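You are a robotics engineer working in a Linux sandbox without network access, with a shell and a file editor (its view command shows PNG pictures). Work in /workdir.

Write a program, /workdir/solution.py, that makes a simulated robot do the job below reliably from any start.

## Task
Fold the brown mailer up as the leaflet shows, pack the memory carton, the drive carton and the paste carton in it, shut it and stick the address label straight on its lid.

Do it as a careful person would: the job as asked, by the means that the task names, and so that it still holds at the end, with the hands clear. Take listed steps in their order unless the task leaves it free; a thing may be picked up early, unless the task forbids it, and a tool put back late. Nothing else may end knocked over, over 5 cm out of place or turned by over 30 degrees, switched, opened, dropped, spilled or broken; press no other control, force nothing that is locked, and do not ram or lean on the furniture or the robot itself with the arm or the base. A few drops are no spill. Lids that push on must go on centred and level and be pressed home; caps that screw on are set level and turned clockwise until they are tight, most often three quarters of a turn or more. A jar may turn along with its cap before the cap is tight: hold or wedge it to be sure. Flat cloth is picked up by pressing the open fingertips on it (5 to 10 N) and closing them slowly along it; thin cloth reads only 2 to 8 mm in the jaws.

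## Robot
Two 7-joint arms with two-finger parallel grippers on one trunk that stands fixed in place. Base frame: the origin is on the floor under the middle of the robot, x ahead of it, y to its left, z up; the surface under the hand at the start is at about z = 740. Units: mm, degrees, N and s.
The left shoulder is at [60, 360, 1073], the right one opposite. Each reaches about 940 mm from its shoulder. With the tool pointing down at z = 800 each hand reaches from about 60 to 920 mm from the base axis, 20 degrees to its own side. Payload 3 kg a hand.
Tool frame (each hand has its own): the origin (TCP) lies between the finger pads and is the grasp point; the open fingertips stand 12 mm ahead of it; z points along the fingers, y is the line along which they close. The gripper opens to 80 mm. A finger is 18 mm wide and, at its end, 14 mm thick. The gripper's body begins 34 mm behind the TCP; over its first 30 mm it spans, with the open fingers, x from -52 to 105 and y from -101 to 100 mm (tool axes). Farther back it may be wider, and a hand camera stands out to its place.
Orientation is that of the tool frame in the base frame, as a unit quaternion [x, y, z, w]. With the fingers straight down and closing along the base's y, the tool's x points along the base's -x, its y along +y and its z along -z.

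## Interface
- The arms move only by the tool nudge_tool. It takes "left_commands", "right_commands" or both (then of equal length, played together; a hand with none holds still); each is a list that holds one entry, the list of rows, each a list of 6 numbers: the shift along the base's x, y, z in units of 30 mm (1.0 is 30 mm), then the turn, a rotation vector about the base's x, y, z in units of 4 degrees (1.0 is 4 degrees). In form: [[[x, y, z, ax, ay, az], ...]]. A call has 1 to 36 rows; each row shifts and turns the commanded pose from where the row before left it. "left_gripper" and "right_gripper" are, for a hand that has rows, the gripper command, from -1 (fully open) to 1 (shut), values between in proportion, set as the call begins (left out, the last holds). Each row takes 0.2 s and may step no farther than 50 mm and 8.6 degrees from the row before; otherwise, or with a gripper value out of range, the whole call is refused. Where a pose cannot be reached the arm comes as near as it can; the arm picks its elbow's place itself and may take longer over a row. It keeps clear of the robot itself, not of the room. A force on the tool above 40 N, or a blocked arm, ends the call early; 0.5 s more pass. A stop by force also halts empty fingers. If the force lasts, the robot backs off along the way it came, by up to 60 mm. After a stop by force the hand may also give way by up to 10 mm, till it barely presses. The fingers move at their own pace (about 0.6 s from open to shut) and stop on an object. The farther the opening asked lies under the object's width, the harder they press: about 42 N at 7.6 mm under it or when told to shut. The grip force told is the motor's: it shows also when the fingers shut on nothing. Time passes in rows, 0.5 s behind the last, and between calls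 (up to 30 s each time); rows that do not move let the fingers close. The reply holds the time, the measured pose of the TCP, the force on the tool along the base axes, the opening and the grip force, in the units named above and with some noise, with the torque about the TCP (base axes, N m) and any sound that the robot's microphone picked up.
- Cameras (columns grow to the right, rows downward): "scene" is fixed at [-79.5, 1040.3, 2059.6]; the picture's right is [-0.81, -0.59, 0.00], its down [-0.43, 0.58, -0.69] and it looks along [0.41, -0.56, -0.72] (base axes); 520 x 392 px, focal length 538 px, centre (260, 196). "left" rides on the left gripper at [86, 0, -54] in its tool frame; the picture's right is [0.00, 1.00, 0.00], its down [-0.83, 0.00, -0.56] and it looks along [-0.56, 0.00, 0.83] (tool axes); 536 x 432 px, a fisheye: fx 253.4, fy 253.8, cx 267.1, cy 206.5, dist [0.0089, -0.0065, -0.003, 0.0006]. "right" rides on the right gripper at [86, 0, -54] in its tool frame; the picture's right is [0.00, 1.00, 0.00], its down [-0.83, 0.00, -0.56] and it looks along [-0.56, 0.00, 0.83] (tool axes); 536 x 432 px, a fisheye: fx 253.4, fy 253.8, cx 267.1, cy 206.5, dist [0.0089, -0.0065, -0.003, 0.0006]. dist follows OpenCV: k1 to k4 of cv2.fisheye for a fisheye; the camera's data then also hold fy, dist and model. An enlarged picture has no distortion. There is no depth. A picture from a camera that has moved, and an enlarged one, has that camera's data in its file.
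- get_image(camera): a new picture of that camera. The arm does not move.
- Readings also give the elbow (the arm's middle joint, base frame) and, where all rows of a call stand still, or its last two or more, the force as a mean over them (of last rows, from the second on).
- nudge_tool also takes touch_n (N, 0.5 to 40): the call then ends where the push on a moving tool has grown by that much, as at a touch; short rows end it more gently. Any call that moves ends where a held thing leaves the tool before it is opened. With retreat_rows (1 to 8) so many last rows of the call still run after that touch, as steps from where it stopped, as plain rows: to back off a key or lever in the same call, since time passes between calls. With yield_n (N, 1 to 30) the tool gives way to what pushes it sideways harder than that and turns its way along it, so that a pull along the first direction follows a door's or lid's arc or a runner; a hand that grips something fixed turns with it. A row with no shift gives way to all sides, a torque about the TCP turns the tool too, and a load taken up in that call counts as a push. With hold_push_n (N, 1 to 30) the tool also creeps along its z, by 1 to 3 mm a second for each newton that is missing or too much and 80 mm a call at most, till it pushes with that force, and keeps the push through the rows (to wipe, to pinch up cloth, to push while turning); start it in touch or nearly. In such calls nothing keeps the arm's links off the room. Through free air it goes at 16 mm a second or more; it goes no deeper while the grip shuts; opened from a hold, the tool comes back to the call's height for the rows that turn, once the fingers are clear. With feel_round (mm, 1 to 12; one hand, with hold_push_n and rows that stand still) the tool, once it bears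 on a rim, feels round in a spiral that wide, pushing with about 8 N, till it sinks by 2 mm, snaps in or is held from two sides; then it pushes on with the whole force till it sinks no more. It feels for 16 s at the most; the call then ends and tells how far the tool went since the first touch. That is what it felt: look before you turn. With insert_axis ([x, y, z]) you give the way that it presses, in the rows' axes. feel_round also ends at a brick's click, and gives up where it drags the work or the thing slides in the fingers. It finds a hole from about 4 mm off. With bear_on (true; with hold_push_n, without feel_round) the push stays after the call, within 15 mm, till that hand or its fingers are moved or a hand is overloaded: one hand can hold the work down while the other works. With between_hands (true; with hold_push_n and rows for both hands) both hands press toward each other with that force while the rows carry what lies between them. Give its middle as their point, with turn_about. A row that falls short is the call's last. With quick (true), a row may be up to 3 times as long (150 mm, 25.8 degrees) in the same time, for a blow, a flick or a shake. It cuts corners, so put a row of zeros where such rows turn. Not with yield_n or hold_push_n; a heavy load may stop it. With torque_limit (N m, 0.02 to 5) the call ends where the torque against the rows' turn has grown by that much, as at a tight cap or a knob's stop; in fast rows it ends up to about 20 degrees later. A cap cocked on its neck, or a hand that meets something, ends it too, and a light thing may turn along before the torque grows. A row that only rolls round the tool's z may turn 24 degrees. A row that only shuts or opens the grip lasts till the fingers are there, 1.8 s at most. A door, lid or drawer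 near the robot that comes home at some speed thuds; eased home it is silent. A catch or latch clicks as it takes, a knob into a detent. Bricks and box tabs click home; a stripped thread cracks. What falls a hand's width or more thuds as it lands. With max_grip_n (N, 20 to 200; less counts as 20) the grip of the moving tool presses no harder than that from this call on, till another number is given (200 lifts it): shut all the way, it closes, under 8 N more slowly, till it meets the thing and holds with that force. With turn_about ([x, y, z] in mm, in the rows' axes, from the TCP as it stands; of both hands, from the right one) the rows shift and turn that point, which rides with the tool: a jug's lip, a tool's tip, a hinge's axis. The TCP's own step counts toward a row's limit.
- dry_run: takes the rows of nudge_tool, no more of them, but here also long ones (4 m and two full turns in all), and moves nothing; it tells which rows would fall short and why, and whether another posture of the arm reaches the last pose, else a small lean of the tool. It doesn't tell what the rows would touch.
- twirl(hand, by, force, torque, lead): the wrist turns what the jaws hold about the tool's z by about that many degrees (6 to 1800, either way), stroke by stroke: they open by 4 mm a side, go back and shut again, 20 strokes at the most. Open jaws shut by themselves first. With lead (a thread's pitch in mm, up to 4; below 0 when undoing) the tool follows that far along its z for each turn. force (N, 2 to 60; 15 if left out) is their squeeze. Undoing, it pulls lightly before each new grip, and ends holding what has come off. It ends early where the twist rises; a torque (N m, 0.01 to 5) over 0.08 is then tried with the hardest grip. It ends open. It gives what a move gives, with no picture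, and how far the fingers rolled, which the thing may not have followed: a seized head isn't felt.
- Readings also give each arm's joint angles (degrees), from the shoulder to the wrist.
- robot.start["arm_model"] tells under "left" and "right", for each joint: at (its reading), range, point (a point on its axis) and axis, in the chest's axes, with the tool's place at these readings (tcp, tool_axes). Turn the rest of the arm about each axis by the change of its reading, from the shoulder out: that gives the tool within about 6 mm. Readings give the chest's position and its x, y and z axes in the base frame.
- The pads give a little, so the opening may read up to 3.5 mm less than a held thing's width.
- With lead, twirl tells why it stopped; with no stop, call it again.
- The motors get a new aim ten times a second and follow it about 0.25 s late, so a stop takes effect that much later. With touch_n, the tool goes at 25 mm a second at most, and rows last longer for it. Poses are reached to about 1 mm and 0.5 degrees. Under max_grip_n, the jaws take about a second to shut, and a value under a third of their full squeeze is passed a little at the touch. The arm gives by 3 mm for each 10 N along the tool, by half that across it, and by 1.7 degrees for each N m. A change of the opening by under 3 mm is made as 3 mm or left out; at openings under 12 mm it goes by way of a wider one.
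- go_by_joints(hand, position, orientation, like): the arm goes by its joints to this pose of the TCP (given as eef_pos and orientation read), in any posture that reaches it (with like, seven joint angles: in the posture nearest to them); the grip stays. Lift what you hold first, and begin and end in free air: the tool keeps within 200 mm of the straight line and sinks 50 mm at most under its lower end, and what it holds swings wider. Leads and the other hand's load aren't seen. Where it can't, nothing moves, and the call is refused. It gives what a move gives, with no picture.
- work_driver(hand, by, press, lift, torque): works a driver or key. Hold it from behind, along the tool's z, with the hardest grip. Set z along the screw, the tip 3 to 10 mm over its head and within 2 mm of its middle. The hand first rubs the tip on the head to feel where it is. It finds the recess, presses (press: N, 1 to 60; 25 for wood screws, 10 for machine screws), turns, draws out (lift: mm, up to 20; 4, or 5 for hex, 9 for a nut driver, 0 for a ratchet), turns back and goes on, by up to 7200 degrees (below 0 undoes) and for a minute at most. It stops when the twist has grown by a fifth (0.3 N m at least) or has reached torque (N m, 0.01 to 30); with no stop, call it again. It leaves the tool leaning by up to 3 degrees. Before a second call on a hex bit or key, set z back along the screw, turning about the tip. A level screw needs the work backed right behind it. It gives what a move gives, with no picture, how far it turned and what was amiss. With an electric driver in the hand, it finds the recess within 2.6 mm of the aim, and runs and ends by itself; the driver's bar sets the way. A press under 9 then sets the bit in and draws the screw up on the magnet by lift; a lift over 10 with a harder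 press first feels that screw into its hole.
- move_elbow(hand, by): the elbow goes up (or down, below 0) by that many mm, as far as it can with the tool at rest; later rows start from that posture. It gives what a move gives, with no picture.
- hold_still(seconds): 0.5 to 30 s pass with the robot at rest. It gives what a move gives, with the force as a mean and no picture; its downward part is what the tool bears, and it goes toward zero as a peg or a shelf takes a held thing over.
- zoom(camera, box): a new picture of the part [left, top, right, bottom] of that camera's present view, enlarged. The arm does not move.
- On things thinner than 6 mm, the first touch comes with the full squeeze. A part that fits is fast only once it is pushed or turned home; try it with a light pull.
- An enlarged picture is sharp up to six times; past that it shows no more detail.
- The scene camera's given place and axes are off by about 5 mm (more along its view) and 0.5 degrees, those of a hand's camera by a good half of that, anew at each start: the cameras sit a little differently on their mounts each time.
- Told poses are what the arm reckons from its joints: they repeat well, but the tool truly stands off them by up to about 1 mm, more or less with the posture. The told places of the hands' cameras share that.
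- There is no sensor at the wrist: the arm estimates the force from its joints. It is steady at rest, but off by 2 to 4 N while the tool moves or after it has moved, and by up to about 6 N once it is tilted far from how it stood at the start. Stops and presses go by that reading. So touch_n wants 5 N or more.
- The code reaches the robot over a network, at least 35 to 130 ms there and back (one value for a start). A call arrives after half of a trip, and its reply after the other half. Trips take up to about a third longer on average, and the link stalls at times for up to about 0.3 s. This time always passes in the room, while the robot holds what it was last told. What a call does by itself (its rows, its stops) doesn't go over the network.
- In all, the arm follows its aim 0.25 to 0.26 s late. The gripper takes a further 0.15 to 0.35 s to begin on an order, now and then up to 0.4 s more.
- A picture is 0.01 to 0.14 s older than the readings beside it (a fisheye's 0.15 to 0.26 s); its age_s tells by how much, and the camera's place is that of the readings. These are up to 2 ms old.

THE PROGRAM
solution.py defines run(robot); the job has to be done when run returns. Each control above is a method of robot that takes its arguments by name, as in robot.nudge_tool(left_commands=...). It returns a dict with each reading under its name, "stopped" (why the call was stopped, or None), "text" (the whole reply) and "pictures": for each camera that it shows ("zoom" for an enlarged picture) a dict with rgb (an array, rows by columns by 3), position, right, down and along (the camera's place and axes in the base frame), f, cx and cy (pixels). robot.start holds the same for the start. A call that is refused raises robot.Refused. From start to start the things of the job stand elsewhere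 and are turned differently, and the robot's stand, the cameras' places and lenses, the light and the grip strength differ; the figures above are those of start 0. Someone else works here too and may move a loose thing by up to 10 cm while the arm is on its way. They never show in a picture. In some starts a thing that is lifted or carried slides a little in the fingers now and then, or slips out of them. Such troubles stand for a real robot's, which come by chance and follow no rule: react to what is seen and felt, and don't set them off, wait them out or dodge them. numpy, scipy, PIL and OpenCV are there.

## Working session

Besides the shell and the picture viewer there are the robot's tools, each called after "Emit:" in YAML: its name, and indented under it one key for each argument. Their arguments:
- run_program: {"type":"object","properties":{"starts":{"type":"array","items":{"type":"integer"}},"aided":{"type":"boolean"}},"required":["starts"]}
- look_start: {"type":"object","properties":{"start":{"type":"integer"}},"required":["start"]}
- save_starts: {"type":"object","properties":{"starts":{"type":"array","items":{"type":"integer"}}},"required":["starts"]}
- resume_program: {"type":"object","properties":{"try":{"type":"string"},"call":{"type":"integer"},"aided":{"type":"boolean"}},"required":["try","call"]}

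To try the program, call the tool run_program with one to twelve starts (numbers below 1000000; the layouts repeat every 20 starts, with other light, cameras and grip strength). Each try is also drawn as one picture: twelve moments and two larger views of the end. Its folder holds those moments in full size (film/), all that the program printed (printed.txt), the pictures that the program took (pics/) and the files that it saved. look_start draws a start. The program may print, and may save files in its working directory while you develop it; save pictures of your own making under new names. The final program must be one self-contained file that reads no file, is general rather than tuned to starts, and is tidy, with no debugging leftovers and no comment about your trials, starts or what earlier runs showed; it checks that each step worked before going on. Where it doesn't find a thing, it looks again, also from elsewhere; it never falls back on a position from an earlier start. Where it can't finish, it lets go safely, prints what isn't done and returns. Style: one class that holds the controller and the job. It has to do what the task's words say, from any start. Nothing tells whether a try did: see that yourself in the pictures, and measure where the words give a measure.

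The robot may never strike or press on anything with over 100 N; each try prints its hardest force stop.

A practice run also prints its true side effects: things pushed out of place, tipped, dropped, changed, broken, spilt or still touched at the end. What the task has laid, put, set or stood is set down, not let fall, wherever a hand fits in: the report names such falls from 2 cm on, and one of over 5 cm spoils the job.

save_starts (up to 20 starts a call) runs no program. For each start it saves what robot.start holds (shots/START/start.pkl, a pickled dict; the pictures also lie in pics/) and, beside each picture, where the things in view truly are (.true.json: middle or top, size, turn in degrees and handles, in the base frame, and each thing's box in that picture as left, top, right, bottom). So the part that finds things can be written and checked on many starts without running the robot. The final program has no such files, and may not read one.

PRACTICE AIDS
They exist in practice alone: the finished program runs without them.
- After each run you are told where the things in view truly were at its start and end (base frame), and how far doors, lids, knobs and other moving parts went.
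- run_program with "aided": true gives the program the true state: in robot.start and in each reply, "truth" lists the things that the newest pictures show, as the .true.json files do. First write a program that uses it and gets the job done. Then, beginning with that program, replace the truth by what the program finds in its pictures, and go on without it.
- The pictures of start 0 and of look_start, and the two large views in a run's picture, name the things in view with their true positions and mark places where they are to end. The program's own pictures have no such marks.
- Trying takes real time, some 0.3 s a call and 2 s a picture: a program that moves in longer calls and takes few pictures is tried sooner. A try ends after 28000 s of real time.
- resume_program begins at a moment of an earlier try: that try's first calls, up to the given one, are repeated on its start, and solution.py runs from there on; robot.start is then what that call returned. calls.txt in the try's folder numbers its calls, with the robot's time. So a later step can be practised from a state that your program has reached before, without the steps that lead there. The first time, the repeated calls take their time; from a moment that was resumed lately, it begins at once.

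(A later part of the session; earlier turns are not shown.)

```bash
cd /workdir && cat src/b_see.py src/c_plan.py
```

```text
    # ---- Pictures ----

    def develop(self, hand, picture):
        """A picture with its colour maps, its camera's data and the parts that the robot hides."""
        rgb = np.asarray(picture['rgb'], np.float32)
        white = np.median(rgb[-22:-4, 200:336].reshape(-1, 3), axis=0)
        view = {key: picture[key] for key in ('f', 'fy', 'cx', 'cy', 'dist')}
        view.update(hand=hand, at=vec(*picture['position']),
                    axes=np.column_stack([picture[key] for key in ('right', 'down', 'along')]))
        logs = np.log(cv2.GaussianBlur(rgb * (white.mean() / white), (0, 0), 0.7) + 10)
        patch = logs[20:290:3, 110:430:3].reshape(-1, 3)
        greys = patch[np.ptp(patch, axis=1) < 0.16]
        if len(greys) > 500:
            logs -= np.median(greys - greys.mean(1, keepdims=True), axis=0)
        red, green, blue = logs.transpose(2, 0, 1)
        view['logs'] = logs
        view['card'] = ramp(red - blue, 0.06, 0.42) * ramp(green - blue - 0.5 * (red - green), -0.02, 0.06) \
            * ramp(red - green, -0.06, 0.02)
        view['memory'] = ramp(green - np.maximum(red, blue), 0.08, 0.24)
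        view['drive'] = ramp(np.minimum(blue - green, (blue - red) / 2), 0.04, 0.18)
        view['paste'] = ramp(red - green - 1.5 * np.maximum(green - blue, 0), 0.05, 0.22)
        for name in CARTONS:
            view[name] = np.maximum(view[name], ndimage.binary_erosion(ndimage.binary_fill_holes(view[name] > 0.5)))
        view['light'] = ramp(np.exp(logs.mean(2) - np.median(patch)), 0.45, 1.55)
        hidden = np.ones(red.shape, np.uint8)
        cv2.circle(hidden, (int(view['cx']), int(view['cy'])), 262, 0, -1)
        hidden[[0, 1, -2, -1]] = hidden[:, [0, 1, -2, -1]] = 1
        view['round'] = 1 - hidden.astype(np.float32)
        for owner in HAND.values():
            balls = self.balls(self.pose(owner), self.opening(owner))
            if owner == hand:
                balls = balls[balls[:, 3] < 45][:-1]
            else:
                arm = np.linspace(balls[-2, :3], self.reading[owner + '_elbow'], 8)
                balls = np.vstack([balls, np.column_stack([arm, np.full(8, 85)])])
            spots = self.project(view, balls[:, :3])
            sizes = np.arcsin(np.minimum(balls[:, 3] / np.linalg.norm(balls[:, :3] - view['at'], axis=1), 1))
            for spot, size in zip(spots, sizes):
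                cv2.circle(hidden, (int(spot[0]), int(spot[1])), int(1.05 * view['f'] * size + 2), 1, -1)
        view['seen'] = 1 - hidden.astype(np.float32)
        return view

    @staticmethod
    def balls(pose, opening):
        """Balls (x, y, z, radius) that cover a hand: fingers, body, wrist and, last, the camera."""
        parts = [(0, s * (opening / 2 + 7 + 12 * t), 5 - 38 * t, 13 + 5 * t) for s in (1, -1) for t in np.linspace(0, 1, 4)]
        parts += [(0, y, -67, 44) for y in np.linspace(-68, 68, 5)]
        parts += [(0, 0, -118, 70), (0, 0, -165, 62), (0, 0, -215, 62), (88, 0, -54, 25)]
        parts = np.array(parts, float)
        return np.column_stack([parts[:, :3] @ pose[1].T + pose[0], parts[:, 3]])

    def project(self, view, points):
        """Pixels of base-frame points in a fisheye view, allowing for how the camera sits on its mount."""
        mount = self.mounts[view['hand']]
        local = ((points - view['at']) @ view['axes'] - mount[:3]) @ turn(mount[3:], 1)
        radius = np.hypot(local[..., 0], local[..., 1]) + 1e-9
        angle = np.arctan2(radius, local[..., 2])
        bent = angle * np.polyval([*view['dist'][::-1], 1], np.minimum(angle, 1.4) ** 2) / radius
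        return np.stack([view['cx'] - 0.5 + view['f'] * bent * local[..., 0],
                         view['cy'] - 0.5 + view['fy'] * bent * local[..., 1]], axis=-1)

    @staticmethod
    def sample(image, pixels, order=1):
        return ndimage.map_coordinates(image, [pixels[..., 1], pixels[..., 0]], order=order)

    @staticmethod
    def outline(corners, step=4.0):
        """Points along a closed polygon."""
        corners = np.array(corners, float)
        return np.vstack([np.linspace(a, b, int(np.linalg.norm(b - a) / step) + 1, endpoint=False)
                          for a, b in zip(corners, np.roll(corners, -1, axis=0))])

    @staticmethod
    def spread(faces, step):
        """Points inside convex faces."""
        points = np.vstack([face.mean(0) + share * (face - face.mean(0)) for face in faces for share in (0.3, 0.6, 0.88)])
        return points[np.unique(np.round(points / step), axis=0, return_index=True)[1]]

    @staticmethod
    def placed(points, place):
        """Points of a thing that stands on the table at (x, y, heading)."""
        return points @ turn(Z, place[2]).T + vec(place[0], place[1], TABLE)

    def mailer_faces(self, folds, eye=None):
        """Outline of each panel in the mailer's frame: the face that shows from the eye, else the middle."""
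        moves, faces = {}, {}
        for name, (parent, crease, axis, _) in PANELS.items():
            rotation, shift = moves.get(parent, (np.eye(3), np.zeros(3)))
            if parent:
                bend, pivot = turn(axis, folds.get(name, 0)), vec(*crease, HALF)
                rotation, shift = rotation @ bend, shift + rotation @ (pivot - bend @ pivot)
            moves[name] = rotation, shift
            faces[name] = self.rims[name] @ rotation.T + shift
            if eye is not None:
                faces[name] += HALF * np.sign((eye - faces[name][0]) @ rotation[:, 2]) * rotation[:, 2]
        return faces

    def carton_faces(self, size):
        """The coloured faces of a carton; a white stripe runs along its top."""
        a, b, height = size[0] / 2, size[1] / 2, size[2]
        foot = oblong(-a, a, -b, b)
        faces = [[(*p, height) for p in oblong(-a, a, -0.2 * b, b)]]
        faces += [[(*p, 0), (*q, 0), (*q, height), (*p, height)] for p, q in zip(foot, foot[1:] + foot[:1])]
        return [self.outline(face, 3) for face in faces]

    def locate(self, views, colour, shape, inside, outside, guess, span, step, tries=4):
        """Looks for a thing within the span (x, y, heading) of the guess.

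        The inside points should show the colour and the outside ones should not. Gives its place
        and a score, which is above 0.5 for a good match.
        """
        maps = [(cv2.GaussianBlur(view[colour], (0, 0), 1.5) * 2 - 1) * view['seen'] for view in views]
        points = np.vstack([inside, outside])
        weights = np.r_[np.full(len(inside), 0.5 / len(inside)), np.full(len(outside), -0.5 / len(outside))]

        def ranked(centre, span, step):
            xs, ys, headings = (c + np.arange(-int(s / d), int(s / d) + 1) * d for c, s, d in zip(centre, span, step))
            shifts = np.stack(np.meshgrid(xs, ys, [TABLE], indexing='ij'), axis=-1).reshape(-1, 1, 3)
            scores = np.array([sum(self.sample(image, self.project(view, points @ turn(Z, heading).T + shifts), 0) @ weights
                                   for view, image in zip(views, maps)) for heading in headings])
            return [(scores[k].max(), vec(*shifts[scores[k].argmax(), 0, :2], wrap(headings[k])))
                    for k in np.argsort(-scores.max(1))]

        step, found = vec(*step), []
        for _, start in ranked(guess, span, step)[:tries]:
            start = ranked(start, step * 1.01, step / 3)[0][1]
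            place, agree, _ = self.fit(views, colour, shape, start, (10, 10, 8))
            seen = sum(self.sample(view['seen'], self.project(view, self.placed(points, place)), 0) @ abs(weights) for view in views)
            found.append(((ranked(place, (0, 0, 0), step)[0][0] / max(seen, 0.4) + agree) / 2, place))
        score, place = max(found, key=lambda entry: entry[0])
        return place, score

    def edges(self, view, colour, faces, reach):
        """Where the picture has the edges that belong to the silhouette of the faces.

        Gives the indices of the outline points that found one, their normals and the edges' offsets
        along them, and how many points were looking.
        """
        rings = [self.project(view, face) for face in faces]
        filled = np.zeros(view['seen'].shape, np.uint8)
        for ring in rings:
            cv2.fillPoly(filled, [np.round(ring * 8).astype(np.int32)], 1, shift=3)
        pixels = np.vstack(rings)
        tangents = np.vstack([np.roll(ring, -1, axis=0) - np.roll(ring, 1, axis=0) for ring in rings])
        normals = tangents[:, ::-1] * (1, -1) / (np.linalg.norm(tangents, axis=1, keepdims=True) + 1e-9)
        ahead, behind = (sum(self.sample(filled, pixels + s * k * normals, 0).astype(int) for k in (2, 4)) for s in (1, -1))
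        normals *= np.sign(behind - ahead)[:, None]
        steps = np.arange(-reach - 3, reach + 3.1, 0.5)
        lines = pixels[:, None] + steps[:, None] * normals[:, None]
        index = np.flatnonzero((abs(behind - ahead) == 2) & (self.sample(view['seen'], lines, 0).min(1) > 0))
        slope = -ndimage.gaussian_filter1d(self.sample(view[colour], lines[index]), 2, axis=1, order=1, mode='nearest')
        peak = (slope * np.exp(-0.5 * (steps / reach) ** 2))[:, 5:-5].argmax(1) + 5
        before, top, after = (slope[np.arange(len(index)), peak + k] for k in (-1, 0, 1))
        found = (top > (0.02 if colour == 'light' else 0.04)) & (top > 0.97 * np.maximum(before, after))
        offsets = steps[peak] + np.clip(0.25 * (after - before) / np.maximum(2 * top - before - after, 1e-6), -0.5, 0.5)
        keep = index[found]
        return keep, normals[keep], (pixels[keep] * normals[keep]).sum(1) + offsets[found], len(index)

    def fit(self, views, colour, shape, guess, slack, reaches=(10, 5, 3, 2)):
        """Fits the values of shape(values, view), a list of faces, to the edges of a colour map.

        The slack tells how far each value may be off. Gives the values, the share of the outline that
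        agrees with them, and how uncertain each value remains.
        """
        guess, slack = np.array(guess, float), np.array(slack, float)
        values = guess.copy()
        for reach in reaches:
            matches = [self.edges(view, colour, shape(values, view), reach) for view in views]

            def misses(trial):
                return np.concatenate([(self.project(view, np.vstack(shape(trial, view))[keep]) * normals).sum(1) - aims
                                       for view, (keep, normals, aims, _) in zip(views, matches)])

            miss = misses(values)
            slopes = np.column_stack([(misses(values + nudge) - miss) / 0.05 for nudge in 0.05 * np.eye(len(values))])
            change = np.zeros(len(values))
            for scale in np.geomspace(reach, reach / 4, 5):
                weights = 0.3 / (1 + ((miss + slopes @ change) / scale) ** 2) ** 2
                normal = slopes.T * weights @ slopes + np.diag(slack ** -2)
                change = -np.linalg.solve(normal, slopes.T * weights @ miss + (values - guess) / slack ** 2)
            values = values + change
        agree = np.count_nonzero(abs(misses(values)) < 1.6) / max(sum(match[3] for match in matches), 25)
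        return values, agree, np.sqrt(np.diag(np.linalg.inv(normal)))

    def mailer_shape(self, values, view, folds):
        eye = (view['at'] - vec(values[0], values[1], TABLE)) @ turn(Z, values[2])
        return [self.placed(face, values) for face in self.mailer_faces(folds, eye).values()]

    def calibrate(self, views, place):
        """Finds how both cameras sit on their mounts from views of the flat blank, and the blank's place."""
        def shape(values, view):
            self.mounts = {LEFT: values[3:9], RIGHT: values[9:]}
            return self.mailer_shape(values, view, {})

        values, agree, _ = self.fit(views, 'card', shape, [*place, *np.zeros(12)],
                                    [30, 30, 10] + [3, 3, 3, 0.35, 0.35, 0.35] * 2, (10, 6, 4, 3, 2, 2))
        return values[:3], agree

    def find_mailer(self, views, guess, span):
        faces = self.mailer_faces(self.folds).values()
        low, high = np.vstack(list(faces)).min(0) - 25, np.vstack(list(faces)).max(0) + 25
        outside = self.outline([(*p, 0) for p in oblong(low[0], high[0], low[1], high[1])], 60)
        return self.locate(views, 'card', lambda values, view: self.mailer_shape(values, view, self.folds),
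                           self.spread(faces, 28), outside, guess, span, (24, 24, 10), 2)

    def silhouette(self, view, place, folds):
        filled = np.zeros(view['seen'].shape, np.uint8)
        for face in self.mailer_shape(place, view, folds):
            cv2.fillPoly(filled, [np.round(self.project(view, face) * 8).astype(np.int32)], 1, shift=3)
        return filled

    def overlap(self, views, place):
        """How well the mailer at a place covers the card that the views show near it, from 0 to 1."""
        shared = either = 0
        for view in views:
            filled = self.silhouette(view, place, self.folds)
            near = cv2.dilate(filled, np.ones((31, 31), np.uint8)) * view['seen']
            card = np.maximum(view['card'], filled * np.max([view[name] for name in CARTONS], axis=0)) > 0.4
            shared += (near * (card & (filled > 0))).sum()
            either += (near * (card | (filled > 0))).sum()
        return shared / max(either, 2000)

    def scan(self, views, names):
        """The angles of the named folds, in coarse steps, at which the mailer's silhouette covers the card best."""
        gains = [(np.minimum(view['card'], 0.8) - 0.4) * view['seen'] for view in views]

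        def score(angles):
            folds = {**self.folds, **dict(zip(names, angles))}
            return sum((self.silhouette(view, self.place, folds) * gain).sum() for view, gain in zip(views, gains)) \
                - 0.5 * sum(abs(folds[name] - self.folds[name]) for name in names)

        expected = tuple(self.folds[name] for name in names)
        return dict(zip(names, max([expected, *itertools.product(range(0, 121, 12), repeat=len(names))], key=score)))

    def look(self, *hands, folds=()):
        """Updates the mailer's place and the named folds from new pictures. Gives how far it was from its last place."""
        views, before = [self.picture(hand) for hand in hands], self.place

        def shape(values, view):
            return self.mailer_shape(values, view, {**self.folds, **dict(zip(folds, values[3:]))})

        self.place = self.fit(views, 'card', lambda values, view: shape(values[:3], view), before, (6, 6, 3))[0]
        if self.overlap(views, self.place) < 0.8:
            self.place = max(self.place, self.find_mailer(views, before, (125, 125, 40))[0], key=lambda place: self.overlap(views, place))
        if folds:
            self.folds.update(self.scan(views, folds))
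            values = self.fit(views, 'card', shape, [*self.place, *(self.folds[name] for name in folds)], [4, 4, 2] + [8] * len(folds))[0]
            self.place = values[:3]
            self.folds.update(zip(folds, values[3:]))
        if self.overlap(views, self.place) < 0.65:
            self.place = before
            raise RuntimeError('the mailer is not seen')
        if self.holder:
            self.hold(self.holder, self.held_by)
        return self.distance(before, self.place)

    @staticmethod
    def distance(place, other):
        return np.hypot(*(place - other)[:2]) + 1.5 * abs(wrap(place[2] - other[2]))

    def find_carton(self, views, name, guess, span):
        length, width, height = CARTONS[name][0]
        faces = self.carton_faces(CARTONS[name][0])
        outside = self.outline([(*p, height / 2) for p in oblong(-length / 2 - 14, length / 2 + 14, -width / 2 - 14, width / 2 + 14)], 14)
        return self.locate(views, name, lambda values, view: [self.placed(face, values) for face in faces],
                           self.spread(faces, 11), outside, guess, (span, span, 170), (12, 12, 20))

    def find_label(self, views, guess, span):
        """The label lies on the black feeder; its heading runs from its free end toward the feeder."""
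        face = self.outline([(*p, LABEL_HEIGHT) for p in oblong(-42.5, 42.5, -30, 30)], 3)
        dark = [(u, v, LABEL_HEIGHT) for u in range(-2, 95, 12) for v in range(-48, 49, 12) if abs(v) > 38 or u > 50]
        return self.locate(views, 'light', lambda values, view: [self.placed(face, values)],
                           self.spread([face], 11), dark, guess, span, (14, 14, 14), 6)

    def map_table(self, views):
        """Finds the table's near and right edges and where the bare table ends at the back."""
        ring = self.placed(self.outline([(*p, 0) for p in oblong(-100, 270, -200, 200)], 10), self.place)
        votes = np.zeros(GRID.shape[:2])
        for view in views:
            logs = cv2.GaussianBlur(view['logs'], (0, 0), 1.2)
            slope = np.hypot(*(cv2.Sobel(logs, cv2.CV_32F, 1 - k, k) / 8 for k in (0, 1))).max(2)
            smooth = (slope < 0.015) & (view['seen'] > 0) & (view['card'] < 0.3)
            patches, _ = ndimage.label(ndimage.binary_opening(smooth, iterations=2))
            hits = np.bincount(self.sample(patches, self.project(view, ring), 0), minlength=patches.max() + 1)
            hits[0] = 0
            bare = ndimage.binary_dilation((hits >= 4)[patches], iterations=3)
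            pixels = self.project(view, GRID)
            votes += self.sample(view['seen'], pixels, 0) * (3.0 * self.sample(bare, pixels, 0) - 2)
        bare = ndimage.binary_opening(votes > 0, iterations=2)
        things = np.vstack([self.carton_rim(name, place) for name, place in self.cartons.items()]
                           + [self.placed(self.rims['floor'], self.place)])
        self.near_edge, self.right_edge = (self.table_edge(views, things.min(0), axis) for axis in (0, 1))
        things = np.vstack([things, self.feeder_rim(), *(self.placed(rim, self.place) for rim in self.rims.values())])
        bare[tuple(np.clip((things - GRID[0, 0])[:, :2] // CELL, 0, np.subtract(bare.shape, 1)).astype(int).T)] = True
        ends = ndimage.grey_closing(np.where(bare, GRID[..., 0], 0).max(0), 30)
        self.back = np.column_stack([ends, GRID[0, :, 1:]])[ends > things[:, 0].mean()][::2]

    def table_edge(self, views, corner, axis):
        """The first straight edge that crosses an axis, going down that axis from a point on the table."""
        down, across = np.eye(3)[axis], np.eye(3)[1 - axis]
        lines = vec(*corner[:2], TABLE) - np.arange(-5, 200, 2.5)[:, None, None] * down + np.linspace(0, 550, 60)[:, None] * across
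        marks = counts = shown = 0
        for view in views:
            inner, outer = (self.project(view, lines + k * down) for k in (5, -5))
            seen = self.sample(view['seen'], inner, 0) * self.sample(view['seen'], outer, 0)
            things = np.max([view[name] for name in CARTONS], axis=0)
            bare = seen * (self.sample(np.maximum(view['card'], things), inner, 0) < 0.3) * (self.sample(things, outer, 0) < 0.3)
            contrast = np.max([abs(self.sample(logs, inner) - self.sample(logs, outer)) for logs in view['logs'].transpose(2, 0, 1)], axis=0)
            marks, counts, shown = marks + (bare * ramp(contrast, 0.02, 0.08)).sum(1), counts + bare.sum(1), shown + seen.sum(1)
        return lines[np.argmax(marks / np.maximum(counts, 0.4 * shown + 10) > 0.6), 0, axis] - 5

    def carton_rim(self, name, place, room=0):
        length, width, _ = CARTONS[name][0]
        return self.placed(self.outline([(*p, 0) for p in oblong(-length / 2, length / 2, -width / 2 - room, width / 2 + room)], 12), place)

    def feeder_rim(self):
        half = [(-43, 30), (-19, 30), (-19, 60), (100, 60)]
        return self.placed(self.outline([(*p, 0) for p in half + mirrored(half, 1, -1)[::-1]], 12), self.label)

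    # ---- Room to work ----

    @staticmethod
    def zone(polygons):
        """Distance to a set of polygons in the mailer's frame, below zero inside, on a raster of 2 mm."""
        free = np.ones((600, 600), np.uint8)
        for polygon in polygons:
            cv2.fillPoly(free, [np.round(np.array(polygon) / 2 + 300).astype(np.int32)], 0)
        return 2 * (ndimage.distance_transform_edt(free) - ndimage.distance_transform_edt(1 - free))

    @staticmethod
    def gaps(zone, points, places):
        """Distances from base-frame points to a zone, with the mailer at each of the places."""
        offsets = (points[:, 0] - places[..., :1]) + 1j * (points[:, 1] - places[..., 1:2])
        local = offsets * np.exp(-1j * np.radians(places[..., 2:]))
        return zone[tuple(np.clip(part / 2 + 300.5, 0, 599).astype(int) for part in (local.imag, local.real))]

    def route(self, goals, bulge):
        """Places that the blank passes on its way to each goal."""
        shares = np.linspace(0, 1, 13)[1:, None]
        change = goals[..., None, :] - self.place
        change[..., 2] = wrap(change[..., 2])
        return self.place + shares * change + np.sin(np.pi * shares) * vec(*bulge, 0)

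    def plan(self):
        """Chooses where to fold the blank, its way there, and new places for cartons that are in the way."""
        blank, hands, fingers, lid = (self.zone(polygons) for polygons in (BLANK, BLANK + HANDS, BLANK + FINGERS, BESIDE_BOX))
        goals = np.stack(np.meshgrid(np.arange(400, 601, 10.0), np.arange(-160, 261, 10.0), np.arange(-20, 31, 5.0)), -1).reshape(-1, 3)
        feeder = self.feeder_rim()
        costs = (((goals - WORK_PLACE) / (40, 110, 15)) ** 2).sum(1)
        twisted, near = abs(goals[:, 2] - 0.06 * goals[:, 1]), goals[:, 0] - 1.5 * goals[:, 2]
        costs += 12 * lack(10, twisted) ** 2 + lack(near, 410) ** 2
        costs += lack(self.gaps(hands, feeder, goals).min(1), 18) ** 2 + lack(self.gaps(hands, self.back, goals).min(1), 5) ** 2
        for corner in oblong(-40, 30, -240, 240) + oblong(-90, 30, -100, 100):
            spots = goals[:, :2] + polar(goals[:, 2], *corner).T
            costs += lack(spots[:, 0] - self.near_edge, 0) ** 2 + lack(spots[:, 1] - self.right_edge, 15) ** 2
        goals, costs = goals[np.argsort(costs)[:1500]], np.sort(costs)[:1500]
        in_way = {name: (self.gaps(fingers, self.carton_rim(name, place), goals).min(1) < 7)
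                  | (self.gaps(lid, place[None], goals)[:, 0] < 0)
                  | (np.linalg.norm(place[:2] - RIGHT_SHOULDER) > REACH + 15) for name, place in self.cartons.items()}
        options = []
        for bulge in [(0, 0)] + [polar(angle, size) for size in (35, 70, 110) for angle in range(0, 360, 45)]:
            routes = self.route(goals, bulge)
            total = costs + np.hypot(*bulge) / 40 + lack(routes[..., 0].min(1) - self.near_edge, 35) ** 2
            for points, wanted in ((feeder, 8), (self.back, 0)):
                wanted = min(wanted, self.gaps(blank, points, self.place).min())
                total += lack(self.gaps(blank, points, routes).min((1, 2)), wanted) ** 2
            moved = {name: in_way[name] | (self.gaps(blank, self.carton_rim(name, place), routes).min((1, 2)) < 5)
                     for name, place in self.cartons.items()}
            total += 1.5 * sum(moved.values())
            options += [(total[k], routes[k], [name for name in moved if moved[name][k]]) for k in np.argsort(total)[:300]]
        options.sort(key=lambda option: option[0])
        for cost, route, names in options[:1] + options[1:40:3] + options[40:3000:25]:
            places = dict(self.cartons)
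            for name in names:
                places[name] = self.parking(name, places, route, blank, fingers, lid)
                if places[name] is None:
                    break
            else:
                return route, {name: places[name] for name in names}, cost
        raise RuntimeError('there is no room to fold the mailer')

    def parking(self, name, places, route, blank, fingers, lid):
        """The nearest place where a carton is out of the way and easy to pick up again, or None."""
        spots = GRID[::2, ::2].reshape(-1, 3)
        reach = np.linalg.norm(spots[:, :2] - RIGHT_SHOULDER, axis=1)
        keep = (reach > 260) & (reach < REACH - 10) & (self.gaps(lid, spots, route[-1]) > 8) & (self.gaps(fingers, spots, route[-1]) > 20)
        keep &= ((spots - vec(*route[-1, :2], TABLE)) @ turn(Z, route[-1, 2]))[:, 1] < -120
        keep &= spots[:, 0] < np.interp(spots[:, 1], self.back[:, 1], ndimage.minimum_filter1d(self.back[:, 0], 21)) - 70
        spots, best = spots[keep & (spots[:, 0] > self.near_edge) & (spots[:, 1] > self.right_edge)], (np.inf, None)
        for heading in range(0, 180, 30):
            rims, rooms = (spots[:, None] + self.carton_rim(name, (0, 0, heading), room) * (1, 1, 0) for room in (0, 22))

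            def gap(zone, where, points=rims):
                return self.gaps(zone, points.reshape(-1, 3), where).reshape(len(where), *points.shape[:2]).min((0, 2))

            free = (rims[..., 0].min(1) > self.near_edge + 5) & (rims[..., 1].min(1) > self.right_edge + 5)
            free &= (gap(fingers, route[-1:]) > 12) & (gap(blank, np.vstack([self.place, route])) > 12)
            for other, place in places.items():
                if other != name:
                    length, width, _ = CARTONS[other][0]
                    local = abs((rooms - vec(*place[:2], TABLE)) @ turn(Z, place[2]))
                    free &= np.maximum(local[..., 0] - length / 2, local[..., 1] - width / 2).min(1) > 14
            costs = np.linalg.norm(spots[:, :2] - places[name][:2], axis=1) + abs(wrap(2 * (heading - places[name][2]))) / 6
            if free.any() and costs[free].min() < best[0]:
                best = costs[free].min(), vec(*spots[free][costs[free].argmin(), :2], heading)
        return best[1]

    def box_place(self):
        """Where the packed box suits both arms and leaves them room."""
        goals = np.stack(np.meshgrid(np.arange(420, 561, 10.0), np.arange(-120, 201, 10.0), (0, 5, 10)), -1).reshape(-1, 3)
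        zone = self.zone(SHUTTING)
        costs = (((goals - BOX_PLACE) / (20, 50, 6)) ** 2).sum(1)
        costs += lack(self.gaps(zone, self.feeder_rim(), goals).min(1), 15) ** 2 + lack(self.gaps(zone, self.back, goals).min(1), 0) ** 2 / 4
        costs += lack(goals[:, 0] - self.near_edge, 60) ** 2 + lack(goals[:, 1] - self.right_edge, 130) ** 2
        return goals[costs.argmin()]
```

```bash
cd /workdir && cat src/overlay.py src/build.sh src/lg.sh src/notes.sh src/walls.py; ls; ls runs 2>/dev/null | tail -30
```

```text
import pickle, sys, time, traceback
from PIL import Image
np.set_printoptions(precision=1, suppress=True, linewidth=200)
TRUE = {'front': 'front wall', 'back': 'back wall', 'lid': 'lid', 'tuck': 'tuck flap'}
for _n in HAND.values():
    TRUE.update({f'{_n} front ear': f'{_n} front ear', f'{_n} back ear': f'{_n} back ear', f'{_n} wing': f'{_n} lid wing',
                 f'{_n} outer': f'{_n} outer wall', f'{_n} top': f'{_n} wall top', f'{_n} inner': f'{_n} inner wall'})
KEEP = ('mounts', 'place', 'folds', 'holder', 'held_by', 'anchor', 'cartons', 'carried', 'label', 'near_edge', 'right_edge', 'back', 'work_place', 'aim', 'slip')


class Done(BaseException):
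    pass


class Dev(MailerJob):
    override, first, last, state, keep_pictures = False, None, None, None, True

    def __init__(s, robot):
        robot.start.setdefault('arm_model', ARM)
        s.T, s.now, s.n, s.out, s.meta, s.notes = {}, [], 0, open('log.txt', 'w'), [], []
        super().__init__(robot)
        s.truth(robot.start)
        if s.state:
            s.n, state = s.state
            for k, v in state.items(): setattr(s, k, v)

    def log(s, *a):
        print(f"[{s.n}] t{s.reading['time']:.0f}", *a, file=s.out, flush=True)

    def note(s, *a):
        s.log('**', *a); s.notes.append(f'[{s.n}]' + ' '.join(map(str, a))[:90])

    def truth(s, r):
        t = r.get('truth')
        if t:
            t = t['things'] if isinstance(t, dict) else t
            s.now = [x['name'].replace('brown mailer ', '') for x in t]
            for n, x in zip(s.now, t):
                if n in s.T and (n == 'brown mailer' or 'carton' in n or 'label' in n) and hasattr(s, 'carried'):
                    d = vec(*x['centre']) - s.T[n]['centre']
                    if np.linalg.norm(d) > 15 and not (s.carried and s.carried in n) and not (s.held_by in ('front', 'wall')) and not ('carton' in n and s.folds['left wing'] > 60):
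                        s.note('JUMP', n, d)
            s.T.update(zip(s.now, t))

    def true_place(s):
        m = s.T.get('brown mailer')
        return vec(*m['centre'][:2], wrap(m['yaw'] + 90)) if m and 'brown mailer' in s.now else None

    def angles(s):
        ab = lambda n: ''.join(w[0] for w in n.split()).upper()
        p = s.true_place()
        return ' '.join(f"{ab(n)}={s.T[n]['now']:.0f}" for n in sorted(s.now) if 'now' in s.T[n] and abs(s.T[n]['now']) > 1.6) + \
            ('' if p is None or s.place is None else f" |err {s.place - p} t{s.T['brown mailer']['tilt']}")

    def call(s, control, **a):
        s.n += 1
        where = '/'.join(f.name for f in traceback.extract_stack()[:-1] if f.name not in ('play', 'move', 'call', 'run', 'work', 'attempt', 'shift', '<module>', '<lambda>', '<listcomp>'))
        r = super().call(control, **a); s.truth(r)
        hands = [h for h in SIDE if h + '_commands' in a or a.get('hand') == h]
        if hands:
            f = lambda v, n=0: ','.join(f'{x:.{n}f}' for x in v)
            loc = (lambda p: p) if s.place is None else s.local
            extra = ' / '.join(l for l in r['text'].split('\n') if 'heard' in l or 'short by' in l or 'leant' in l)[:200]
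            s.log('/'.join(where.split('/')[-3:]), *[f"{h[0]}({f(loc(s.pose(h)[0]), 1)}) F({f(s.force(h) @ turn(Z, 0 if s.place is None else s.place[2]))}) w{s.opening(h):.0f} j{f(s.reading[h + '_joint angles'])} e{f(s.reading[h + '_elbow'])}" for h in hands], s.angles(), extra)
            if r['stopped'] and 'as was asked' not in r['stopped']: s.note('STOP', where.split('/')[-1], r['stopped'][11:75])
            elif 'short by' in extra: s.note('SHORT', '/'.join(where.split('/')[-2:]), extra[:60])
        return r

    def develop(s, hand, picture):
        if s.keep_pictures:
            Image.fromarray(np.asarray(picture['rgb']).astype(np.uint8)).save(f'v{s.n:03d}.png')
            s.meta.append(dict(n=s.n, hand=hand, picture={k: v for k, v in picture.items() if k != 'rgb'}, by=[f.name for f in traceback.extract_stack()[-7:-2]],
                               reading={k: v for k, v in s.reading.items() if k.startswith(('left', 'right'))}, place=s.place, folds=dict(s.folds),
                               mounts=dict(s.mounts), truth=dict(s.T), now=list(s.now)))
        return super().develop(hand, picture)

    def overlap(s, views, place):
        s.iou = super().overlap(views, place); s.ious.append(round(float(s.iou), 2))
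        return s.iou

    def look(s, *hands, folds=()):
        s.ious, before, nominal = [], s.place, dict(s.folds)
        try: moved = super().look(*hands, folds=folds)
        except RuntimeError:
            s.note('UNSEEN', s.ious)
            if not s.override: raise
            moved = 0
        p = s.true_place()
        s.log('LOOK', hands, s.ious, f'moved {moved:.1f}', '' if p is None else f'err {s.place - p}', *[f"{n} {s.folds[n]:.0f}/{s.T.get(TRUE[n], {}).get('now', -99):.0f}" for n in folds])
        if p is not None and s.distance(s.place, p) > 6.5:
            s.note('PLACE', s.place - p)
            if s.override:
                s.place = p; moved = s.distance(before, p)
                if s.holder: s.hold(s.holder, s.held_by)
        for n in folds:
            if TRUE[n] in s.now and abs(s.T[TRUE[n]]['now'] - s.folds[n]) > 12:
                s.note('FOLD', n, f"{s.folds[n]:.0f}/{s.T[TRUE[n]]['now']:.0f}")
                if s.override: s.folds[n] = s.T[TRUE[n]]['now']
            elif TRUE[n] not in s.now and s.override: s.folds[n] = nominal[n]
        return moved

    def find_carton(s, views, name, guess, span):
        p, score = super().find_carton(views, name, guess, span); t = s.T.get(name + ' carton')
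        s.log('CARTON', name, p, f'{score:.2f}', t and (p - vec(*t['centre'][:2], t['yaw']), t['tilt']))
        return p, score

    def find_label(s, views, guess, span):
        p, score = super().find_label(views, guess, span); t = s.T.get('address label')
        s.log('LABEL', p, f'{score:.2f}', t and p - vec(*t['centre'][:2], t['yaw'] + 90))
        return p, score

    def plan(s):
        r = super().plan(); s.log('PLAN', s.place, '->', r[0][-1], r[1], r[2], s.near_edge, s.right_edge)
        return r

    def label_slip(s):
        try: slip = super().label_slip()
        except RuntimeError:
            s.note('NOLABEL')
            if not s.override: raise
            slip = np.zeros(3); s.carried = 'label'
        s.log('SLIP', slip, s.T.get('address label'))
        return slip

    def attempt(s, what, step, *a, **k):
        if s.first:
            if not what.startswith(s.first): return
            s.first = None
        pickle.dump((s.n, {k: getattr(s, k) for k in KEEP if hasattr(s, k)}), open(f'state{s.n:03d}.pkl', 'wb'))
        s.log('=====', what)
        if s.last and what.startswith(s.last): raise Done
        def logged(*a):
            try: return step(*a)
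            except RuntimeError as e: s.note('FAIL', what, e); raise
        return super().attempt(what, logged, *a, **k)


def run(robot):
    job = Dev(robot)
    out, sys.stdout = sys.stdout, job.out
    try: job.work()
    except Done: pass
    except Exception: job.note('CRASH'); traceback.print_exc(file=job.out)
    finally:
        sys.stdout = out; job.log('END', job.angles()); pickle.dump(job.meta, open('meta.pkl', 'wb'))
        print(job.n, 'calls,', len(job.notes), 'notes')

ARM = {'left': {'at': [12.95, 3.97, 7.38, 114.14, -0.55, 61.99, 20.58], 'range': [[-164.0, 164.0], [-99.0, 99.0], [-164.0, 164.0], [6.0, 174.0], [-164.0, 164.0], [-33.0, 179.0], [-209.0, 119.0]], 'point': [[60.0, 360.0, 0.0], [60.0, 360.0, 0.0], [81.3, 355.1, 315.2], [158.5, 326.5, 309.6], [512.3, 194.5, 201.7], [512.3, 194.5, 201.7], [594.6, 163.6, 94.6]], 'axis': [[0.0, 0.0, -1.0], [0.2241, 0.9746, 0.0], [-0.0674, 0.0155, -0.9976], [0.3471, 0.9378, -0.0089], [-0.8261, 0.3102, 0.4705], [0.3513, 0.9363, -0.0004], [0.0011, 0.0, 1.0]], 'slides': [False, False, False, False, False, False, False], 'tcp': [594.5, 163.6, -5.4], 'tool_axes': [[-1.0, -0.0003, 0.0011], [-0.0003, 1.0, 0.0], [-0.0011, 0.0, -1.0]]}, 'right': {'at': [2.83, -3.36, 1.77, 132.37, 0.13, 50.99, 4.47], 'range': [[-164.0, 164.0], [-99.0, 99.0], [-164.0, 164.0], [6.0, 174.0], [-164.0, 164.0], [-33.0, 179.0], [-209.0, 119.0]], 'point': [[60.0, -360.0, 0.0], [60.0, -360.0, 0.0], [41.5, -360.9, 315.5], [123.6, -354.3, 320.3], [472.8, -326.6, 142.7], [472.8, -326.6, 142.7], [560.5, -319.7, 35.7]], 'axis': [[0.0, 0.0, 1.0], [-0.0494, 0.9988, 0.0], [-0.0585, -0.0029, 0.9983], [-0.0801, 0.9968, -0.0018], [0.7746, 0.0611, -0.6294], [-0.0787, 0.9969, -0.0001], [0.0001, -0.0001, -1.0]], 'slides': [False, False, False, False, False, False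, False], 'tcp': [560.6, -319.7, -64.3], 'tool_axes': [[-1.0, -0.0008, -0.0001], [-0.0008, 1.0, -0.0001], [0.0001, -0.0001, -1.0]]}}
#!/bin/bash
# build.sh            -> final program in /workdir/final.py
# build.sh dev 'code' -> solution.py with the logging overlay
cd /workdir/src; cat a_head.py b_see.py c_plan.py d_job.py > ../final.py
if [ "$1" = dev ]; then (cat ../final.py overlay.py; echo "$2") > ../solution.py; fi
python -m pyflakes ../final.py 2>/dev/null; wc -l ../final.py
#!/bin/bash
# lg.sh run from to keys-regex [joints]
python3 - "$@" <<'P'
import sys,re,glob
run,a,b,keys=sys.argv[1],int(sys.argv[2]),int(sys.argv[3]),sys.argv[4].split(',') if len(sys.argv)>4 else []
J=len(sys.argv)>5
for l in open(glob.glob('/workdir/runs/'+run+'*')[0]+'/log.txt'):
    m=re.match(r'\[(\d+)\] t\d+ (.*)',l)
    if not m or not a<=int(m[1])<=b: continue
    t=m[2]
    if t.startswith(('**','LOOK','=====','CARTON','LABEL','SLIP')): print(m[1],t[:90]); continue
    fn=t.split()[0].split('/')[-1][:9]; hs=re.findall(r'([lr]\(\S+\)) F(\(\S+\)) (w\d+) (j\S+)',t); A=dict(re.findall(r'(\w+)=(-?\d+)',t))
    e=re.search(r'\|err \[(.*?)\] t(\d+)',t)
    print(m[1],fn,*[' '.join((re.sub(r'\.\d','',h[0]) if J else h[0],h[1],h[2])+((h[3],) if J else ())) for h in hs],' '.join(f'{k}{A[k]}' for k in keys if k in A),('e'+','.join(f'{float(x):.0f}' for x in e[1].split())+(' t'+e[2] if e[2]!='0' else '')) if e and 'e' in keys else '','CLICK'*t.count('click'))
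P
#!/bin/bash
for d in /workdir/runs/$1*; do echo "== $(basename $d) $(grep -o 'PLAN.*' $d/log.txt | head -1 | cut -c6-50)"; grep -E '\*\*|Gave up|is folded' $d/log.txt | sed 's/\] t[0-9]* \*\*/]/' | cut -c1-${2:-80} | head -${3:-7}; done
import sys,re,glob
for d in sorted(glob.glob('/workdir/runs/'+sys.argv[1]+'*')):
    side=None; out=''
    for l in open(d+'/log.txt'):
        m=re.search(r'===== (.*)',l)
        if m:
            if out: print(out); out=''
            side=m[1].split()[2][0].upper() if re.match(r'fold the \w+ wall',m[1]) else None
            if side: out=d[-3:]+side
        elif side and '**' not in l and re.search(r'(fold_wall|seat_wall|seat_wall/push|fold_wall/push) [lr]\(',l):
            A=dict(re.findall(r'(\w+)=(-?\d+)',l)); w=re.search(r' w(\d+)',l)[1]; z=float(re.search(r'[lr]\(\S+?,\S+?,(\S+?)\)',l)[1])
            if z<72 and int(A.get(side+'OW',0))>80 and out.count(' ')<int(sys.argv[2]):
                if ' ' not in out: out+=f" FW{A.get('FW','-')}"
                out+=f" {'P' if '/push' in l else w}:{A.get(side+'WT','-')}/{A.get(side+'IW','-')}"+'*'*('click' in l)
    if out: print(out)
__pycache__
dev
final.py
pics
runs
shots
solution.py
src
start0
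071_start11
072_start100
072_start101
072_start102
072_start103
072_start104
072_start105
072_start106
072_start107
072_start108
072_start109
073_start100
073_start103
073_start104
073_start107
073_start108
073_start113
073_start118
073_start119
074_start100
075_start120
075_start121
075_start122
075_start125
075_start128
075_start131
075_start133
075_start134
075_start137
075_start138
```

```bash
cd /workdir && grep -n "def seat" -A48 dev/steps.py | head -120; grep -n "=====" runs/075_start120/log.txt | cut -c1-60; python src/walls.py 075 13
```

```text
163:def seat(d,sd):
164-    W=HAND[sd]
165-    push(d,W,-Z,20,[d.cmd[W]]*7,'seat'); news(d)
166-    p,R=d.pose(W); d.cmd[W]=p,R
167-    d.p(W,[(p-Z*6,R)]+[(p-Z*9,R)]*4,grip={W:12.5},tag='open13'); news(d)
168-    d.p(W,[d.cmd[W]]*3,grip={W:30},tag='open30'); news(d)
169-    d.p(W,[(d.pose(W)[0]+Z*6,R)],step=4,tag='eased'); news(d)
170-    return d.T[('left' if sd>0 else 'right')+' inner wall']['now']+d.T[('left' if sd>0 else 'right')+' wall top']['now']>170
171-def palm(d,sd):
172-    W=HAND[sd]; J=lambda g,v,z,lean:nod(jaw(d,sd,g,v,z,lean,-6))
173-    d.p(W,[J(32,99.4,33,5),J(32,99.4,32,10),J(32,99.4,32,10)],grip={W:32},step=8,tag='open32')
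174-    push(d,W,-Z,22,[J(32,99.4,32,l) for l in (10,10,10,10,10,10,8,6,4,2,0,0,0,0)],'palm'); news(d)
175-    z=d.loc(W)[2]-12
176-    d.p(W,[J(26,99.4,z+2.5,0)]*2,step=6,grip={W:26})
177-    d.p(W,[J(9,99.4,z+3,0)]*7,grip={W:0},step=4,tag='pinch2'); news(d)
178-def leave_wall(d,sd):
179-    W=HAND[sd]; d.p(W,[d.cmd[W]]*3,grip={W:40},tag='open'); news(d); d.shift(W,V(0,0,70),tag='up')
180-def swap_lid(d):
181-    hop(d,L,hold_lid(d,1,87,8,back=70),150,50)
182-    d.p(L,[hold_lid(d,1,87,8)],step=20)
183-    d.p(L,[hold_lid(d,1,87,8)]*2,grip={L:0},tag='left corner')
184-    d.p(Rr,[d.cmd[Rr]]*2,grip={Rr:44})
185-    d.p(L,[hold_lid(d,1,87,2)],step=5); push(d,L,-Z,9,[d.cmd[L]]*8,'seated'); attach(d,L)
186-    A=hold_lid(d,-1,87,2,v=122,r=74); B=A[0]+d.M@X*40,A[1]
187-    d.p(Rr,[hold_lid(d,-1,87,2,v=105,r=100),A,B,B,B],step=15,tag='unfold')
188-    d.p(Rr,[A,hold_lid(d,-1,87,2,v=122,r=74,back=60)],step=25,tag='off')
189-def ear_pose(d,sd,e,g,z=40):
190-    c=r2(e,38,-TH); R=d.tool((0,sd,0),12)
191-    return d.P(-59.5+c[1]+np.interp(e,[75,105],[-18,0])-g/2,sd*(95+c[0]+9),z)-12*R[:,2],R
192-def ear_nip(d,sd,g):
193-    R=rot(d.M@Y,-3)@d.tool((0,sd,0),12); return d.P(-60+g/2-1.3,sd*69,40)-12*R[:,2],R
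194-def lay(R,g,side,point,normal):
195-    """pose whose fingertip (side +-1, or 0 for both when shut) bears on the plane through point"""
196-    x,y,z=R.T; c=point+normal*(9*abs(x@normal)+(7 if side else 14)*abs(y@normal))
197-    return c-12*z-side*(g/2+7)*y,R
198-def pack(d,name,v,lean=0):
199-    c=d.T[name]; a=np.radians(c['yaw']); x=V(np.cos(a),np.sin(a),0); w=c['size'][1]; top=c['size'][2]
200-    if x@V(-1,-.6,0)<0: x=-x
201-    R=frame(-Z,x)@rot(Y,-5); A=V(*c['centre'][:2],740+top-8)-12*R[:,2]
202-    hop(d,Rr,(A+Z*30,R),95,w+24); d.p(Rr,[(A,R)],step=12); f0=d.F(Rr)
203-    d.p(Rr,[(A,R)]*3,grip={Rr:0},max_grip_n=20,tag='gripped')
204-    Q=d.tool((-1,0,0))@rot(Y,-5); Q=rot(d.M@X,lean)@Q; B=d.P(-1,v,27.5)-12*Q[:,2]
205-    gate=d.P(-25,-260,112),Q
206-    hop(d,Rr,gate,95); d.p(Rr,[(d.P(-25,v,112),Q),(d.P(-4,v,112),Q)],step=35); d.wait(.6); d.log('above')
207-    d.p(Rr,[(B+Z*55,Q),(B+Z*10,Q)],step=20); d.p(Rr,[(B,Q)],step=5,tag='down')
208-    d.p(Rr,[(B,Q)]*2,grip={Rr:w+5},max_grip_n=200,tag='open'); d.p(Rr,[(B+Z*55,Q),(d.P(-25,v,112),Q)],step=30)
209-    d.pic(Rr,name[:3]); c=d.T[name]; print(name,d.M.T@(V(*c['centre'])-d.O),c['yaw'],c['tilt']); d.p(Rr,[gate],step=48)
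210-def wing_pose(d,sd,w,dist=38,r=66,gap=0):
211-    t=np.radians(15); R=d.M@frame(V(0,-sd*np.cos(t),-np.sin(t)),-Z); w=np.radians(w)
1:[0] t0 ===== find the things
11:[17] t24 ===== make room
15:[19] t41 ===== move the memory carton aside
31:[35] t66 ===== move the paste carton aside
46:[51] t94 ===== raise the front wall
76:[86] t147 ===== slide the blank to where there is room
83:[93] t158 ===== fold the left front ear
93:[105] t176 ===== fold the right front ear
110:[125] t207 ===== fold the left back ear
137:[155] t251 ===== fold the right back ear
163:[184] t293 ===== raise the back wall
203:[229] t371 ===== fold the left wall
262:[289] t481 ===== fold the right wall
333:[361] t616 ===== pack the memory carton
120L FW86 58:14/91 39:14/126 24:18/137 10:52/125 13:49/124 P:70/107 11:70/107 30:60/106 30:79/75 P:90/71 24:66/94 9:68/112
120R FW85 58:8/95 40:9/129 24:26/130 9:55/124 12:52/123 P:60/116 9:62/118 30:54/111 32:43/104 P:80/77 25:62/98 9:63/116
121L FW86 58:12/94 40:13/126 24:20/136 9:52/126 12:52/123 P:69/108 11:70/108 30:60/106 31:80/73 P:88/70 24:67/94 9:69/111
121R FW84 40:65/77 24:61/98 9:61/118 13:54/119 P:58/116 11:61/116 30:59/107 32:68/83 P:73/83 26:68/91 9:69/111 13:65/110
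122L FW85 40:92/44 24:93/65 9:70/110 13:72/102 P:72/103 13:71/103 30:75/104 33:87/93* P:90/90 26:90/90 9:90/91 12:88/91
122R FW88 59:12/92 40:13/125 24:18/137 9:52/126 14:45/126 P:53/119 12:54/122 30:46/117 33:81/73 P:90/70 26:67/92 9:69/111
125L
128L FW85 59:8/97 40:9/118 24:24/133 9:54/125 12:51/123 P:62/113 11:65/112 30:53/112 31:75/78 P:90/70 24:66/95 9:67/112
128R FW85 58:12/93 38:13/126 26:25/129 9:56/123 13:54/121 P:62/113 11:64/113 30:55/111 31:63/89 P:71/86 25:56/102 9:59/121
131L FW86 59:12/92 40:14/124 25:19/136 10:52/125 13:48/124 P:66/107 10:69/110 30:63/103 31:79/73 P:89/70 24:67/94 9:68/112
131R FW85 58:12/94 41:12/126 25:26/130 9:58/122 11:54/121 P:62/114 9:63/117 30:60/105 31:46/104 P:80/78 26:59/99 9:63/117
133L FW86 59:13/90 41:14/123 24:19/136 9:51/126 12:50/124 P:60/116 9:64/116 30:56/110 31:44/106 P:89/69 25:66/94 9:68/112
133R FW85 59:15/87 40:17/121 24:30/128 9:55/124 13:52/122 P:71/104 12:70/107 30:62/104 31:77/76 P:84/74 25:66/95 9:67/113
134L FW86 58:13/90 40:14/123 24:24/132 10:52/125 13:50/124 P:72/102 14:72/102 30:59/106 30:80/74 P:90/71 26:64/93 9:68/112
134R FW85 58:8/96 40:9/128 25:27/128 9:54/124 14:51/122 P:59/117 9:61/118 30:58/108 31:44/105 P:77/80 27:58/99 9:63/117
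137L FW86 58:83/16 40:90/47 24:91/68 9:69/111 12:70/105 P:71/104 13:71/104 30:69/109 33:70/109 P:69/110 27:72/86 9:68/112
137R FW88 58:15/89 39:17/123 24:18/137 9:52/126 12:49/125 P:59/116 11:68/110 30:55/109 32:78/74 P:90/69 25:67/94 9:71/109
```

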